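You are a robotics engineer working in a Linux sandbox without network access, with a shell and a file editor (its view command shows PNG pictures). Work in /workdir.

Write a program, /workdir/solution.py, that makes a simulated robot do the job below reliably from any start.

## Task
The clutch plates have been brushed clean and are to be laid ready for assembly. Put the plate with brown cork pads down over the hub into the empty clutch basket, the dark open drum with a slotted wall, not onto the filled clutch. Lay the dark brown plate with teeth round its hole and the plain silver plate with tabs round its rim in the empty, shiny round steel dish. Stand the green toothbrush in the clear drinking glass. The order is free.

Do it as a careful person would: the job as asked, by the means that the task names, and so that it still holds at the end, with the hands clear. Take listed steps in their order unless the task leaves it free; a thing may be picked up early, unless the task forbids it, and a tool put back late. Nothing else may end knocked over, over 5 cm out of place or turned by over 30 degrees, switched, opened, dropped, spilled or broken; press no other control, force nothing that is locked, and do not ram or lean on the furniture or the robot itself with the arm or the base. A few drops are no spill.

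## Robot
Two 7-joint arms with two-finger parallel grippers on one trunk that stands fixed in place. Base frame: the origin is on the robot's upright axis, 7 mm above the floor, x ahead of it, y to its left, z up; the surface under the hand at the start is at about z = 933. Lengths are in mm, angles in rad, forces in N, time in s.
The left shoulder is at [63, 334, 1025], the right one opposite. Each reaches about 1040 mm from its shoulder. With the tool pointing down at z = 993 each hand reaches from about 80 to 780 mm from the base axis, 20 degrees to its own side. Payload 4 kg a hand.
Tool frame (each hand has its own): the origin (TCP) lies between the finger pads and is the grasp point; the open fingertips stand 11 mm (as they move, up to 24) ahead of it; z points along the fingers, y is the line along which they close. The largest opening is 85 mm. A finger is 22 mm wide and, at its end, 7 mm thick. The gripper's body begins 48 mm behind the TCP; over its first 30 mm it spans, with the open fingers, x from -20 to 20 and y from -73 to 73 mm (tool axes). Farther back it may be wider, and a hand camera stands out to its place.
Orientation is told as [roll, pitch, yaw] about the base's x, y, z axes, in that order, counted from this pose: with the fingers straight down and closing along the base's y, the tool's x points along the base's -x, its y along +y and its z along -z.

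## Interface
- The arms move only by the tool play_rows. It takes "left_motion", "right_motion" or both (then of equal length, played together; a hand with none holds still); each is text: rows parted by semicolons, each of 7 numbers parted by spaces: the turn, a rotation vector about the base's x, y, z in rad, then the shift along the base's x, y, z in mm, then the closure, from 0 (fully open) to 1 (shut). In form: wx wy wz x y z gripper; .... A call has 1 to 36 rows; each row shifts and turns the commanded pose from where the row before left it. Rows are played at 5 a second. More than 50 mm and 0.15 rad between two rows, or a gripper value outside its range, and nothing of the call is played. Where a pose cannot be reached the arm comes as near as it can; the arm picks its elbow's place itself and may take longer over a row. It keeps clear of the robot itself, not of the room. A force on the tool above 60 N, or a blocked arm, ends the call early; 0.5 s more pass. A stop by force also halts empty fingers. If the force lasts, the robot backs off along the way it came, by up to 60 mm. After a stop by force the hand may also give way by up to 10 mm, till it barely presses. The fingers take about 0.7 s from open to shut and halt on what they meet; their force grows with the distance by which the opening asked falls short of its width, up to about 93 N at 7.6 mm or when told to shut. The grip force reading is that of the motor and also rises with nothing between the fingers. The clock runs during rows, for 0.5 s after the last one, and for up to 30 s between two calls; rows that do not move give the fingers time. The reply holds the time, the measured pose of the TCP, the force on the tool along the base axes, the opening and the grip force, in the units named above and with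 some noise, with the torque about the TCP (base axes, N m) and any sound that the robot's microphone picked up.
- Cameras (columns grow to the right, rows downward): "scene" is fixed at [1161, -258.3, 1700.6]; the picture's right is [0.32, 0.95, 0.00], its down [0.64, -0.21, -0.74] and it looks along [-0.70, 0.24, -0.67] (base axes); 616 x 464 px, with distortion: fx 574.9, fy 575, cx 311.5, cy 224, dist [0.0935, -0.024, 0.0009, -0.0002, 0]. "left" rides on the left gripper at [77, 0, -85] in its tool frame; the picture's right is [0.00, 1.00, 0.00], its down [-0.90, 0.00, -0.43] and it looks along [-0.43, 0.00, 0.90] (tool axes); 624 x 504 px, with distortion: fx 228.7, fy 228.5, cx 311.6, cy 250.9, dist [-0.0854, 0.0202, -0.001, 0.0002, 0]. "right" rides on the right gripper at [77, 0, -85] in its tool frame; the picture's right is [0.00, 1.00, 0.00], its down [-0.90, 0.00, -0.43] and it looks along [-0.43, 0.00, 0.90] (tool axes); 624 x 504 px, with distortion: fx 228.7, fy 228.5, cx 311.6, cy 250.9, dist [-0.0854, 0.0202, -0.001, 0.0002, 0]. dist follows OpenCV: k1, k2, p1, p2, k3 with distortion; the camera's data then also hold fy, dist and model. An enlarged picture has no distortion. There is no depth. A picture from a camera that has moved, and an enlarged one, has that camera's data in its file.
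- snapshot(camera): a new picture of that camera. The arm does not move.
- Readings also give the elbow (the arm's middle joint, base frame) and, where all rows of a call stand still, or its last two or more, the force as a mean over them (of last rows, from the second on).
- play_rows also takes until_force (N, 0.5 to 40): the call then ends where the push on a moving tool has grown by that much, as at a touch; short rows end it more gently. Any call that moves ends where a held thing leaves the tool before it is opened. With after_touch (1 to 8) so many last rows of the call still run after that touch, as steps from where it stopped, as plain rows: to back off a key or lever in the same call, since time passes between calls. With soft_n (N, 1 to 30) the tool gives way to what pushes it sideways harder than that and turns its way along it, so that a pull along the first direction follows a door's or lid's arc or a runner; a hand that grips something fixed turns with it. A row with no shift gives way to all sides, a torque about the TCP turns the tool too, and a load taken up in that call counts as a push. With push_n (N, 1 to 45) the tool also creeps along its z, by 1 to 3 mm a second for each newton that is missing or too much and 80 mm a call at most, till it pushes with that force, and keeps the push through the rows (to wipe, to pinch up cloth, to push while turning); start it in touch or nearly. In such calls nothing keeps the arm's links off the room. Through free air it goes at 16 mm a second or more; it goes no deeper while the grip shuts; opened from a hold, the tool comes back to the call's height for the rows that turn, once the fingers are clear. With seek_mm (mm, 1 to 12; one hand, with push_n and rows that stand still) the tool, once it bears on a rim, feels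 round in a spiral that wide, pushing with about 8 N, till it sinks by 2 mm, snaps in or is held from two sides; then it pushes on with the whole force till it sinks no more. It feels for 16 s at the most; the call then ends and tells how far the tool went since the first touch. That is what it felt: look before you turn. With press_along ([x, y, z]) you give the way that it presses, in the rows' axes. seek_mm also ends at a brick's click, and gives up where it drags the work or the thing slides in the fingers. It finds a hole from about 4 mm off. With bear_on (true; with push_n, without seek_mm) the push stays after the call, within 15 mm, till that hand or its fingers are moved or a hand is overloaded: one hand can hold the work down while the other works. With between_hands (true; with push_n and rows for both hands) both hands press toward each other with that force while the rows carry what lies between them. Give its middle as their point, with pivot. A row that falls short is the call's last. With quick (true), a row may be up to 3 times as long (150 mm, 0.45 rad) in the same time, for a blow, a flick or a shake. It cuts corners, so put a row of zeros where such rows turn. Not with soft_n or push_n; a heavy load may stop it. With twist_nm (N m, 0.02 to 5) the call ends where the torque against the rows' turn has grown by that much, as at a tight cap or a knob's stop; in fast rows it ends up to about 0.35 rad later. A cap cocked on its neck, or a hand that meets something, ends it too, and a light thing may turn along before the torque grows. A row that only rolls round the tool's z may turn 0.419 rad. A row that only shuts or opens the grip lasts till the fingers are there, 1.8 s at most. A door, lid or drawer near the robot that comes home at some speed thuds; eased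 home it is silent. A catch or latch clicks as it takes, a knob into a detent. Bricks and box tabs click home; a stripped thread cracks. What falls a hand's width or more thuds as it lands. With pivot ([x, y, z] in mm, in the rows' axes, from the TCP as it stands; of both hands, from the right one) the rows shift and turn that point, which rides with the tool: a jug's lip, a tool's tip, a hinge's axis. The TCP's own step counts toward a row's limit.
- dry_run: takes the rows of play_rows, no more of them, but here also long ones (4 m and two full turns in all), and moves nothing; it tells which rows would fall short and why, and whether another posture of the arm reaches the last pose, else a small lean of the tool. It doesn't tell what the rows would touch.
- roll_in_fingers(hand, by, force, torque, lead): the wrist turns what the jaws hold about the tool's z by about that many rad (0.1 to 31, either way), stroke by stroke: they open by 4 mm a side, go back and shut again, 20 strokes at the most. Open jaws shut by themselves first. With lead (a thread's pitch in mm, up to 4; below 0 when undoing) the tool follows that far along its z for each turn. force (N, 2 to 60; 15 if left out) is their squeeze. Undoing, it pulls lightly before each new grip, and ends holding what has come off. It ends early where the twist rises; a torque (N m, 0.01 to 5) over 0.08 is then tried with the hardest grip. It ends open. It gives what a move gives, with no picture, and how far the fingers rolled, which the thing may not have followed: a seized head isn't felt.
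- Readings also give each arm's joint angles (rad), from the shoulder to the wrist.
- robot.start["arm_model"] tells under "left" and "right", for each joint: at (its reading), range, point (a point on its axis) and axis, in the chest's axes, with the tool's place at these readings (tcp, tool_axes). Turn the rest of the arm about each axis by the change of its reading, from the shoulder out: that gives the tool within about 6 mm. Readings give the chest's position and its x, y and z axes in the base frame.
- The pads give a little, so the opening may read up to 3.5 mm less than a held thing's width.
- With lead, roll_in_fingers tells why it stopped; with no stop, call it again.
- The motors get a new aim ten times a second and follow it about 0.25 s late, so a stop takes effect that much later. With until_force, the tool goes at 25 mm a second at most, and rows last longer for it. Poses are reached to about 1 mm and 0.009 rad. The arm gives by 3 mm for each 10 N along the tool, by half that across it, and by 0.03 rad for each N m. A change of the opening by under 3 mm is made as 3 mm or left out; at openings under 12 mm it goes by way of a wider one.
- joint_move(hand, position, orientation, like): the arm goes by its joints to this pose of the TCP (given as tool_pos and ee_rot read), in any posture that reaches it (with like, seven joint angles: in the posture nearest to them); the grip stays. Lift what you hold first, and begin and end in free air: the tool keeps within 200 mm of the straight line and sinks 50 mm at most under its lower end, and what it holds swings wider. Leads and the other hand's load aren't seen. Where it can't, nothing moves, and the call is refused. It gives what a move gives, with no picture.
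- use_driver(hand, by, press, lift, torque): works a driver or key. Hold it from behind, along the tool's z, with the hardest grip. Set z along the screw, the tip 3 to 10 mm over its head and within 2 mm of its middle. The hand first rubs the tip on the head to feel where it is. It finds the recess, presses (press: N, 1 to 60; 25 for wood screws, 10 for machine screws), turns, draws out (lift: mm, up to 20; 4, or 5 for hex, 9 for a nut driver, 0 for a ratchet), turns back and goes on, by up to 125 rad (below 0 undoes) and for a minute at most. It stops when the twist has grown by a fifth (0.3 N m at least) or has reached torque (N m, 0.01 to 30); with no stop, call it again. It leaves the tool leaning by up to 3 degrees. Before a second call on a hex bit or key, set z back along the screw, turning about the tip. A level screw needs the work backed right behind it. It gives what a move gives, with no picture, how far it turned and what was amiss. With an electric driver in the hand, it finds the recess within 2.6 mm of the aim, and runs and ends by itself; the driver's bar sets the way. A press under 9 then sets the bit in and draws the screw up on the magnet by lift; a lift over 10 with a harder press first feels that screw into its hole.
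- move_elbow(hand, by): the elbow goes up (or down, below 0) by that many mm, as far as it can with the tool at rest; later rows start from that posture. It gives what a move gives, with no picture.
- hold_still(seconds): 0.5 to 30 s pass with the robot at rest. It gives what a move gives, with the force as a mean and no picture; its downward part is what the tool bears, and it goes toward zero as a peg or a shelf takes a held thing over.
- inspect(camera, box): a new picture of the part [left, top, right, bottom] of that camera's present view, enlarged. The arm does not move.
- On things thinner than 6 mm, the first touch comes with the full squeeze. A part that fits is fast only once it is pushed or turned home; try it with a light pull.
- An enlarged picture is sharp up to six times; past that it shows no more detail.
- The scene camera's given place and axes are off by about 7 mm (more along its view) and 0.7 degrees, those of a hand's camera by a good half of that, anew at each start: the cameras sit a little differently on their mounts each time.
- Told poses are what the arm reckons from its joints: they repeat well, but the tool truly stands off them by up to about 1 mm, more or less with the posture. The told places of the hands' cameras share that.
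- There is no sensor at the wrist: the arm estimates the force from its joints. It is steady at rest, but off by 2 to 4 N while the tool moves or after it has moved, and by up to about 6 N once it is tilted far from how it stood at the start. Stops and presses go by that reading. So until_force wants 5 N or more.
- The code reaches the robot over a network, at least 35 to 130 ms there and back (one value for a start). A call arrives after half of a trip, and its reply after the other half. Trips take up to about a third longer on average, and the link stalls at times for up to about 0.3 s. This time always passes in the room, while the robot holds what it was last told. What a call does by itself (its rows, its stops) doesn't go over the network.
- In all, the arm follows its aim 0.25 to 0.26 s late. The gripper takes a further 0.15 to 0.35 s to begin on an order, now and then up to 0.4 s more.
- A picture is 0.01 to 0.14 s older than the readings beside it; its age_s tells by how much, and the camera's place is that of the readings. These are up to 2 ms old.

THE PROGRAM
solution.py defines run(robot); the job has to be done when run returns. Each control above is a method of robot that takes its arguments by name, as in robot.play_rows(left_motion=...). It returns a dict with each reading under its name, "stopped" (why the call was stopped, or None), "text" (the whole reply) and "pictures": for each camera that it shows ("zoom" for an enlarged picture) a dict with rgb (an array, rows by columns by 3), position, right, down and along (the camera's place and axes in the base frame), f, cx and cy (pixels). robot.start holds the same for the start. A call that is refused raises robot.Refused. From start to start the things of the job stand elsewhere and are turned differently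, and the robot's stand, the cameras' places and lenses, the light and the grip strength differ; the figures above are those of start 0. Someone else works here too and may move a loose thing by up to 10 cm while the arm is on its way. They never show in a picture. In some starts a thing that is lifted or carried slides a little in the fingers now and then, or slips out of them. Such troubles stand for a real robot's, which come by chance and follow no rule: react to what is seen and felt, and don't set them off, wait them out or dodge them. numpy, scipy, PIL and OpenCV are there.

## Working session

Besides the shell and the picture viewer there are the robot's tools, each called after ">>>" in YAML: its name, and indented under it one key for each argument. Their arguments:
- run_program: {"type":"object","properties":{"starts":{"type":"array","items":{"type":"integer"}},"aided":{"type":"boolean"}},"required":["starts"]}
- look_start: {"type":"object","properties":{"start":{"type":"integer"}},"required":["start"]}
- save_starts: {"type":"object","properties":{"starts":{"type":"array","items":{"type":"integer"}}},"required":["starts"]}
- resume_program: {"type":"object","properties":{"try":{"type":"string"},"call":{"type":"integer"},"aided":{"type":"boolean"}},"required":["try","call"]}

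Start 0 reads:
clock: 0.0
left_tool_pos: [321.1, 196.3, 1216.2]
left_ee_rot: [0.002, 0.0, 0.0]
left_force: [0.0, 0.0, 0.0]
left_torque: [0.0, 0.0, 0.0]
left_finger_gap: 85.2
left_finger_force: 0.0
left_joint angles: [0.639, -0.03, 0.162, 1.342, 0.005, 1.829, 2.665]
left_elbow: [54.1, 341.1, 1445.0]
right_tool_pos: [349.3, -139.8, 1215.9]
right_ee_rot: [0.0, 0.0, 0.0]
right_force: [0.0, 0.0, 0.0]
right_torque: [0.0, 0.0, 0.0]
right_finger_gap: 85.2
right_finger_force: 0.0
right_joint angles: [0.548, 0.103, -0.035, 1.204, 0.003, 1.834, 2.56]
right_elbow: [99.1, -311.9, 1443.1]
chest position: [0.0, 0.1, 1024.6]
chest axes: [[1.0, 0.0, 0.0], [0.0, 1.0, 0.0], [0.0, 0.0, 1.0]]
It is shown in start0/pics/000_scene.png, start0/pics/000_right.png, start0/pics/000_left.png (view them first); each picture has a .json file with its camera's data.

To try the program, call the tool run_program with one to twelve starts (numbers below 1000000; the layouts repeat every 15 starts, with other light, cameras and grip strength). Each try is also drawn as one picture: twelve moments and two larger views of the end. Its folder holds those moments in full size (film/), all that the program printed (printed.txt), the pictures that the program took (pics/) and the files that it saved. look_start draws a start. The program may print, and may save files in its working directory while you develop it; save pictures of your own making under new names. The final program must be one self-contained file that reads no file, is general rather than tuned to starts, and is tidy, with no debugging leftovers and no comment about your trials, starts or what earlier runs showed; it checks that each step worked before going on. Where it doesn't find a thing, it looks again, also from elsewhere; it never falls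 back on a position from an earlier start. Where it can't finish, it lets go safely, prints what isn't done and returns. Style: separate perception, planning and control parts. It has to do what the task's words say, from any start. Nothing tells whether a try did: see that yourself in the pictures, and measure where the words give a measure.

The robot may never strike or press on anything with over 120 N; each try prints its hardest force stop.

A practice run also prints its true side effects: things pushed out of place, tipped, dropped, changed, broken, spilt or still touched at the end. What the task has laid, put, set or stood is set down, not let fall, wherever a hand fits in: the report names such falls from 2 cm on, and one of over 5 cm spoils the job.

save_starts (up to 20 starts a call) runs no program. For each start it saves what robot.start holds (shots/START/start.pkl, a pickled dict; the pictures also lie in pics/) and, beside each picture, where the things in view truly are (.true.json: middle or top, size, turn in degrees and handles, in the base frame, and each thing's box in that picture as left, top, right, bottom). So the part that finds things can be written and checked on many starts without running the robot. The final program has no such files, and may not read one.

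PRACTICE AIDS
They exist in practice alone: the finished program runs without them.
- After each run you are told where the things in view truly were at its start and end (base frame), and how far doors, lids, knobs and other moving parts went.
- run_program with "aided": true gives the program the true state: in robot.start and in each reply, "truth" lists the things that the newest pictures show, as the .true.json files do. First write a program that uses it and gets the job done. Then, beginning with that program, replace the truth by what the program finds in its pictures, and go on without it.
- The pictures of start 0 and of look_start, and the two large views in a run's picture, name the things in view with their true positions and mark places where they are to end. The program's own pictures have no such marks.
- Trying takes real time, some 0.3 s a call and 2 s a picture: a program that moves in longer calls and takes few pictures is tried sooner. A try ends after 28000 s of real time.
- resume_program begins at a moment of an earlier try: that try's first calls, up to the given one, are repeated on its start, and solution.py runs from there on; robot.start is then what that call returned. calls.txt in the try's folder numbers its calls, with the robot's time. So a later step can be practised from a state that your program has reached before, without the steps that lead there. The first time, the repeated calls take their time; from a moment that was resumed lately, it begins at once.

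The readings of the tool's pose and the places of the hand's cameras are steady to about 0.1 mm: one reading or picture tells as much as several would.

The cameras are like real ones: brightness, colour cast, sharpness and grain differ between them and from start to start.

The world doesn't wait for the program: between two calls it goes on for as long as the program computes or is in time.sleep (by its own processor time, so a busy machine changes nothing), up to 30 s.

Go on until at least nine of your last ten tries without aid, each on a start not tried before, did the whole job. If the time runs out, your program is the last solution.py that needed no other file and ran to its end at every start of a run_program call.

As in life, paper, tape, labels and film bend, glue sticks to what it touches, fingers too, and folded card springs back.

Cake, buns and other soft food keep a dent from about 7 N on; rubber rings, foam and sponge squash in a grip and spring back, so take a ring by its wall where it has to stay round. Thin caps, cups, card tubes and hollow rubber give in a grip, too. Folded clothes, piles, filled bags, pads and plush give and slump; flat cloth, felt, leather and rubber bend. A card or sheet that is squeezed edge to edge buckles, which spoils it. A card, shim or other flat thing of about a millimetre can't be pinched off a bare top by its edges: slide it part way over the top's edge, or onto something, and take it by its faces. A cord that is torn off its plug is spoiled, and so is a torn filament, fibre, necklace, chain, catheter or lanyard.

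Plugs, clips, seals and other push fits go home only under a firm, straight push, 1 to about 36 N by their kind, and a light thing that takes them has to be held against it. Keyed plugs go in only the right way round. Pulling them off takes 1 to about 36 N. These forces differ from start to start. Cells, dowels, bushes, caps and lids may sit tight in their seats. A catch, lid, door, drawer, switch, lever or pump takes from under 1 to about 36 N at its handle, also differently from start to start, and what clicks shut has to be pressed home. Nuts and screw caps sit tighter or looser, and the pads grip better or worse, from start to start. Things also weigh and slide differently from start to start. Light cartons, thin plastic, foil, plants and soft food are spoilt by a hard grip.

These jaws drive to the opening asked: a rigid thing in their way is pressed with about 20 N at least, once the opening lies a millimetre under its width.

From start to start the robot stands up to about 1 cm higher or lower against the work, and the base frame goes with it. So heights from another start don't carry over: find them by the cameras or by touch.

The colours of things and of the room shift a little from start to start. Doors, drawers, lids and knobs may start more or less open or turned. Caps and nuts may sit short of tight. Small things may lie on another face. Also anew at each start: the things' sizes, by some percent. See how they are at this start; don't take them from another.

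```bash
cd /workdir; ls -laR . | head -50; cat start0/pics/*.json; nproc; free -g; python3 -c "import sys,numpy,scipy,cv2,PIL;print(sys.version,numpy.__version__,scipy.__version__,cv2.__version__)"; pip list 2>/dev/null
```

```text
.:
total 16
drwxr-xr-x  4 agent agent 4096 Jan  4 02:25 .
drwxr-xr-x 22 root  root  4096 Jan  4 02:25 ..
drwxr-xr-x  2 agent agent 4096 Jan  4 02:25 pics
drwxr-xr-x  3 agent agent 4096 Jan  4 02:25 start0

./pics:
total 8
drwxr-xr-x 2 agent agent 4096 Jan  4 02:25 .
drwxr-xr-x 4 agent agent 4096 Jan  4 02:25 ..

./start0:
total 12
drwxr-xr-x 3 agent agent 4096 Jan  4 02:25 .
drwxr-xr-x 4 agent agent 4096 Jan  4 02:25 ..
drwxr-xr-x 2 agent agent 4096 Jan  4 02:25 pics

./start0/pics:
total 1248
drwxr-xr-x 2 agent agent   4096 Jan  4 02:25 .
drwxr-xr-x 3 agent agent   4096 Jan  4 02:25 ..
-rw-r--r-- 1 agent agent    269 Jan  1  1970 000_left.json
-rw-r--r-- 1 agent agent 438012 Jan  1  1970 000_left.png
-rw-r--r-- 1 agent agent    274 Jan  1  1970 000_right.json
-rw-r--r-- 1 agent agent 413550 Jan  1  1970 000_right.png
-rw-r--r-- 1 agent agent    275 Jan  1  1970 000_scene.json
-rw-r--r-- 1 agent agent 402341 Jan  1  1970 000_scene.png
{"position": [244.0, 197.0, 1301.2], "right": [0.0008, 1.0, 0.0005], "down": [0.903, -0.0009, 0.4297], "along": [0.4297, 0.0001, -0.903], "f": 228.7, "cx": 311.6, "cy": 250.9, "fy": 228.5, "dist": [-0.0854, 0.0202, -0.001, 0.0002, 0], "model": "radial", "age_s": 0.044}{"position": [273.2, -140.4, 1301.9], "right": [0.0007, 1.0, -0.0006], "down": [0.9031, -0.0003, 0.4294], "along": [0.4294, -0.0009, -0.9031], "f": 228.7, "cx": 311.6, "cy": 250.9, "fy": 228.5, "dist": [-0.0854, 0.0202, -0.001, 0.0002, 0], "model": "radial", "age_s": 0.044}{"position": [1161.0, -258.3, 1700.6], "right": [0.3179, 0.9481, 0.0], "down":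 [0.6377, -0.2138, -0.7401], "along": [-0.7017, 0.2353, -0.6725], "f": 574.9, "cx": 311.5, "cy": 224.0, "fy": 575.0, "dist": [0.0935, -0.024, 0.0009, -0.0002, 0], "model": "radial", "age_s": 0.088}2
               total        used        free      shared  buff/cache   available
Mem:               3           0           3           0           0           3
Swap:              0           0           0
3.13.15 (main, Aug  5 2026, 12:25:43) [GCC 15.3.0] 2.3.5 1.16.1 4.12.0
```

View /workdir/start0/pics/000_scene.png

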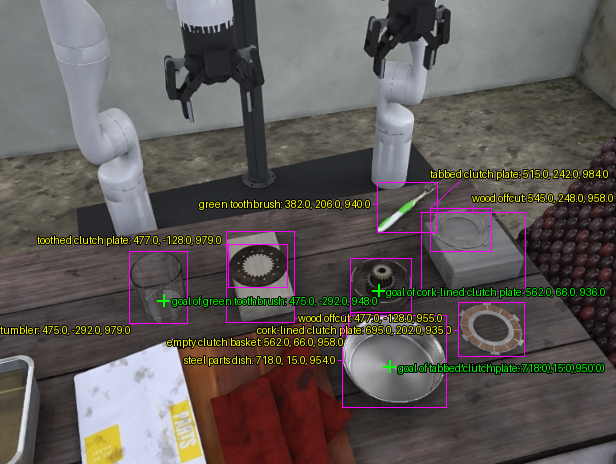

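View /workdir/start0/pics/000_right.png

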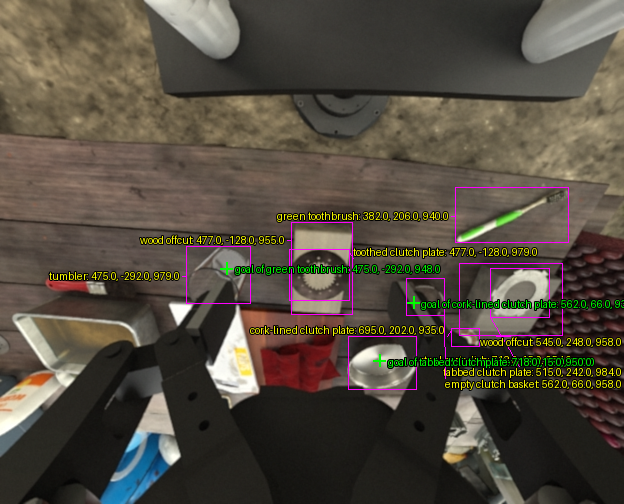

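View /workdir/start0/pics/000_left.png

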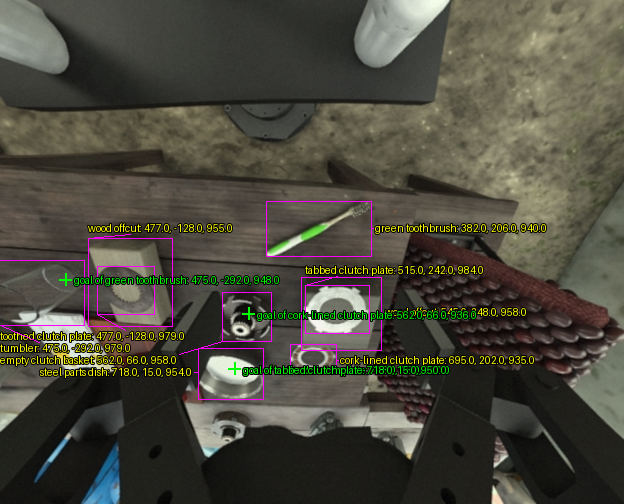

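>>> save_starts:
  starts: [0,1,2,3,4,5,6,7,8,9,10,11,12,13,14,15,16,17,18,19]

```text
shots/0: start.pkl, pics/000_scene.true.json, pics/000_right.true.json, pics/000_left.true.json
shots/1: start.pkl, pics/000_scene.true.json, pics/000_right.true.json, pics/000_left.true.json
shots/2: start.pkl, pics/000_scene.true.json, pics/000_right.true.json, pics/000_left.true.json
shots/3: start.pkl, pics/000_scene.true.json, pics/000_right.true.json, pics/000_left.true.json
shots/4: start.pkl, pics/000_scene.true.json, pics/000_right.true.json, pics/000_left.true.json
shots/5: start.pkl, pics/000_scene.true.json, pics/000_right.true.json, pics/000_left.true.json
shots/6: start.pkl, pics/000_scene.true.json, pics/000_right.true.json, pics/000_left.true.json
shots/7: start.pkl, pics/000_scene.true.json, pics/000_right.true.json, pics/000_left.true.json
shots/8: start.pkl, pics/000_scene.true.json, pics/000_right.true.json, pics/000_left.true.json
shots/9: start.pkl, pics/000_scene.true.json, pics/000_right.true.json, pics/000_left.true.json
shots/10: start.pkl, pics/000_scene.true.json, pics/000_right.true.json, pics/000_left.true.json
shots/11: start.pkl, pics/000_scene.true.json, pics/000_right.true.json, pics/000_left.true.json
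shots/12: start.pkl, pics/000_scene.true.json, pics/000_right.true.json, pics/000_left.true.json
shots/13: start.pkl, pics/000_scene.true.json, pics/000_right.true.json, pics/000_left.true.json
shots/14: start.pkl, pics/000_scene.true.json, pics/000_right.true.json, pics/000_left.true.json
shots/15: start.pkl, pics/000_scene.true.json, pics/000_right.true.json, pics/000_left.true.json
shots/16: start.pkl, pics/000_scene.true.json, pics/000_right.true.json, pics/000_left.true.json
shots/17: start.pkl, pics/000_scene.true.json, pics/000_right.true.json, pics/000_left.true.json
shots/18: start.pkl, pics/000_scene.true.json, pics/000_right.true.json, pics/000_left.true.json
shots/19: start.pkl, pics/000_scene.true.json, pics/000_right.true.json, pics/000_left.true.json
```

```bash
cd /workdir; ls shots/0/pics; cat shots/0/pics/000_scene.true.json; echo; python3 -c "
import pickle
d=pickle.load(open('shots/0/start.pkl','rb'))
for k,v in d.items():
    if k=='pictures':
        for c,p in v.items(): print(c,{a:(b.shape if a=='rgb' else b) for a,b in p.items()})
    else: print(k,repr(v))
"
```

```text
000_left.json
000_left.png
000_left.true.json
000_right.json
000_right.png
000_right.true.json
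000_scene.json
000_scene.png
000_scene.true.json
{"time_s": 0.0, "things": [{"name": "cork-lined clutch plate", "centre": [695.0, 202.0, 935.0], "size": [105.0, 97.0, 3.0], "yaw": 35.0, "tilt": 0, "foot_top_z": [933.0, 936.0], "box": [458, 302, 524, 356]}, {"name": "clutch basket", "top": [562.0, 66.0, 936.0], "size": [99.0, 99.0], "yaw": -94.0}, {"name": "toothed clutch plate", "centre": [477.0, -128.0, 979.0], "size": [100.0, 100.0, 2.0], "yaw": -94.0, "tilt": 0, "foot_top_z": [978.0, 980.0], "box": [228, 244, 287, 287]}, {"name": "steel parts dish", "centre": [718.0, 15.0, 954.0], "size": [150.0, 146.0, 42.0], "yaw": -94.0, "tilt": 0, "foot_top_z": [933.0, 975.0], "box": [342, 315, 446, 407]}, {"name": "tabbed clutch plate", "centre": [515.0, 242.0, 984.0], "size": [112.0, 104.0, 2.0], "yaw": -94.0, "tilt": 0, "foot_top_z": [983.0, 985.0], "box": [430, 208, 491, 251]}, {"name": "green toothbrush", "centre": [382.0, 206.0, 940.0], "size": [189.0, 13.0, 14.0], "yaw": 118.0, "tilt": 0, "foot_top_z": [933.0, 947.0], "box": [377, 182, 437, 232]}, {"name": "tumbler", "centre": [475.0, -292.0, 979.0], "size": [80.0, 78.0, 92.0], "yaw": 57.0, "tilt": 0, "foot_top_z": [933.0, 1025.0], "box": [129, 251, 187, 323]}, {"name": "wood offcut", "centre": [477.0, -128.0, 955.0], "size": [160.0, 90.0, 45.0], "yaw": -4.0, "tilt": 0, "foot_top_z": [933.0, 978.0], "box": [226, 231, 294, 322]}, {"name": "wood offcut", "centre": [545.0, 248.0, 958.0], "size": [130.0, 130.0, 50.0], "yaw": -94.0, "tilt": 0, "foot_top_z": [933.0, 983.0], "box": [421, 212, 525, 291]}, {"name": "empty clutch basket", "centre": [562.0, 66.0, 958.0], "size": [102.0, 103.0, 50.0], "yaw": -94.0, "tilt": 0, "foot_top_z": [933.0, 983.0], "box": [350, 258, 411, 312]}]}
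stopped None
text 'clock: 0.0\nleft_tool_pos: [321.1, 196.3, 1216.2]\nleft_ee_rot: [0.002, 0.0, 0.0]\nleft_force: [0.0, 0.0, 0.0]\nleft_torque: [0.0, 0.0, 0.0]\nleft_finger_gap: 85.2\nleft_finger_force: 0.0\nleft_joint angles: [0.639, -0.03, 0.162, 1.342, 0.005, 1.829, 2.665]\nleft_elbow: [54.1, 341.1, 1445.0]\nright_tool_pos: [349.3, -139.8, 1215.9]\nright_ee_rot: [0.0, 0.0, 0.0]\nright_force: [0.0, 0.0, 0.0]\nright_torque: [0.0, 0.0, 0.0]\nright_finger_gap: 85.2\nright_finger_force: 0.0\nright_joint angles: [0.548, 0.103, -0.035, 1.204, 0.003, 1.834, 2.56]\nright_elbow: [99.1, -311.9, 1443.1]\nchest position: [0.0, 0.1, 1024.6]\nchest axes: [[1.0, 0.0, 0.0], [0.0, 1.0, 0.0], [0.0, 0.0, 1.0]]'
clock 0.0
left_tool_pos [321.1, 196.3, 1216.2]
left_ee_rot [0.002, 0.0, 0.0]
left_force [0.0, 0.0, 0.0]
left_torque [0.0, 0.0, 0.0]
left_finger_gap 85.2
left_finger_force 0.0
left_joint angles [0.639, -0.03, 0.162, 1.342, 0.005, 1.829, 2.665]
left_elbow [54.1, 341.1, 1445.0]
right_tool_pos [349.3, -139.8, 1215.9]
right_ee_rot [0.0, 0.0, 0.0]
right_force [0.0, 0.0, 0.0]
right_torque [0.0, 0.0, 0.0]
right_finger_gap 85.2
right_finger_force 0.0
right_joint angles [0.548, 0.103, -0.035, 1.204, 0.003, 1.834, 2.56]
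right_elbow [99.1, -311.9, 1443.1]
chest position [0.0, 0.1, 1024.6]
chest axes [[1.0, 0.0, 0.0], [0.0, 1.0, 0.0], [0.0, 0.0, 1.0]]
scene {'position': array([1161. , -258.3, 1700.6]), 'right': array([0.3179, 0.9481, 0.    ]), 'down': array([ 0.6377, -0.2138, -0.7401]), 'along': array([-0.7017,  0.2353, -0.6725]), 'f': 574.9, 'cx': 311.5, 'cy': 224.0, 'fy': 575.0, 'dist': array([ 0.0935, -0.024 ,  0.0009, -0.0002,  0.    ]), 'model': 'radial', 'age_s': 0.088, 'rgb': (464, 616, 3)}
right {'position': array([ 273.2, -140.4, 1301.9]), 'right': array([ 7.e-04,  1.e+00, -6.e-04]), 'down': array([ 9.031e-01, -3.000e-04,  4.294e-01]), 'along': array([ 4.294e-01, -9.000e-04, -9.031e-01]), 'f': 228.7, 'cx': 311.6, 'cy': 250.9, 'fy': 228.5, 'dist': array([-0.0854,  0.0202, -0.001 ,  0.0002,  0.    ]), 'model': 'radial', 'age_s': 0.044, 'rgb': (504, 624, 3)}
left {'position': array([ 244. ,  197. , 1301.2]), 'right': array([8.e-04, 1.e+00, 5.e-04]), 'down': array([ 9.030e-01, -9.000e-04,  4.297e-01]), 'along': array([ 4.297e-01,  1.000e-04, -9.030e-01]), 'f': 228.7, 'cx': 311.6, 'cy': 250.9, 'fy': 228.5, 'dist': array([-0.0854,  0.0202, -0.001 ,  0.0002,  0.    ]), 'model': 'radial', 'age_s': 0.044, 'rgb': (504, 624, 3)}
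arm_model {'left': {'at': [0.63914, -0.02932, 0.16179, 1.34233, 0.00541, 1.82911, 2.66599], 'range': [[-3.05433, 3.05433], [-2.19911, 2.19911], [-3.05433, 3.05433], [0.03491, 2.53073], [-3.05433, 3.05433], [-2.04204, 2.04204], [-3.05433, 3.05433]], 'point': [[60.0, 330.0, -128.4], [63.2, 334.3, 0.0], [62.1, 343.1, 210.3], [54.2, 341.1, 420.6], [230.4, 243.1, 473.7], [321.4, 196.0, 500.7], [321.2, 196.0, 333.2]], 'axis': [[0.0, 0.0, -1.0], [0.5965, 0.8026, 0.0], [-0.0235, 0.0175, 0.9996], [0.4594, 0.8882, -0.0047], [0.8595, -0.4432, 0.2545], [0.4582, 0.8889, 0.0005], [-0.0006, 0.0009, -1.0]], 'slides': [False, False, False, False, False, False, False], 'tcp': [321.1, 196.1, 191.2], 'tool_axes': [[-1.0, 0.0003, 0.0006], [0.0003, 1.0, 0.0009], [-0.0006, 0.0009, -1.0]]}, 'right': {'at': [0.54856, 0.1028, -0.03421, 1.20428, 0.00349, 1.83521, 2.55953], 'range': [[-3.05433, 3.05433], [-2.19911, 2.19911], [-3.05433, 3.05433], [0.03491, 2.53073], [-3.05433, 3.05433], [-2.04204, 2.04204], [-3.05433, 3.05433]], 'point': [[60.0, -330.0, -128.4], [62.8, -334.6, 0.0], [84.6, -328.8, 209.3], [99.5, -312.2, 418.6], [264.1, -196.3, 472.9], [349.5, -140.0, 500.5], [349.3, -139.9, 333.1]], 'axis': [[0.0, 0.0, 1.0], [-0.5215, 0.8533, 0.0], [-0.0876, -0.0535, -0.9947], [-0.5502, 0.835, 0.0035], [-0.8067, -0.5305, -0.2607], [-0.5495, 0.8355, 0.0001], [0.0006, 0.0003, 1.0]], 'slides': [False, False, False, False, False, False, False], 'tcp': [349.2, -139.9, 191.0], 'tool_axes': [[-1.0, 0.0003, 0.0006], [0.0003, 1.0, -0.0003], [-0.0006, -0.0003, -1.0]]}}
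```

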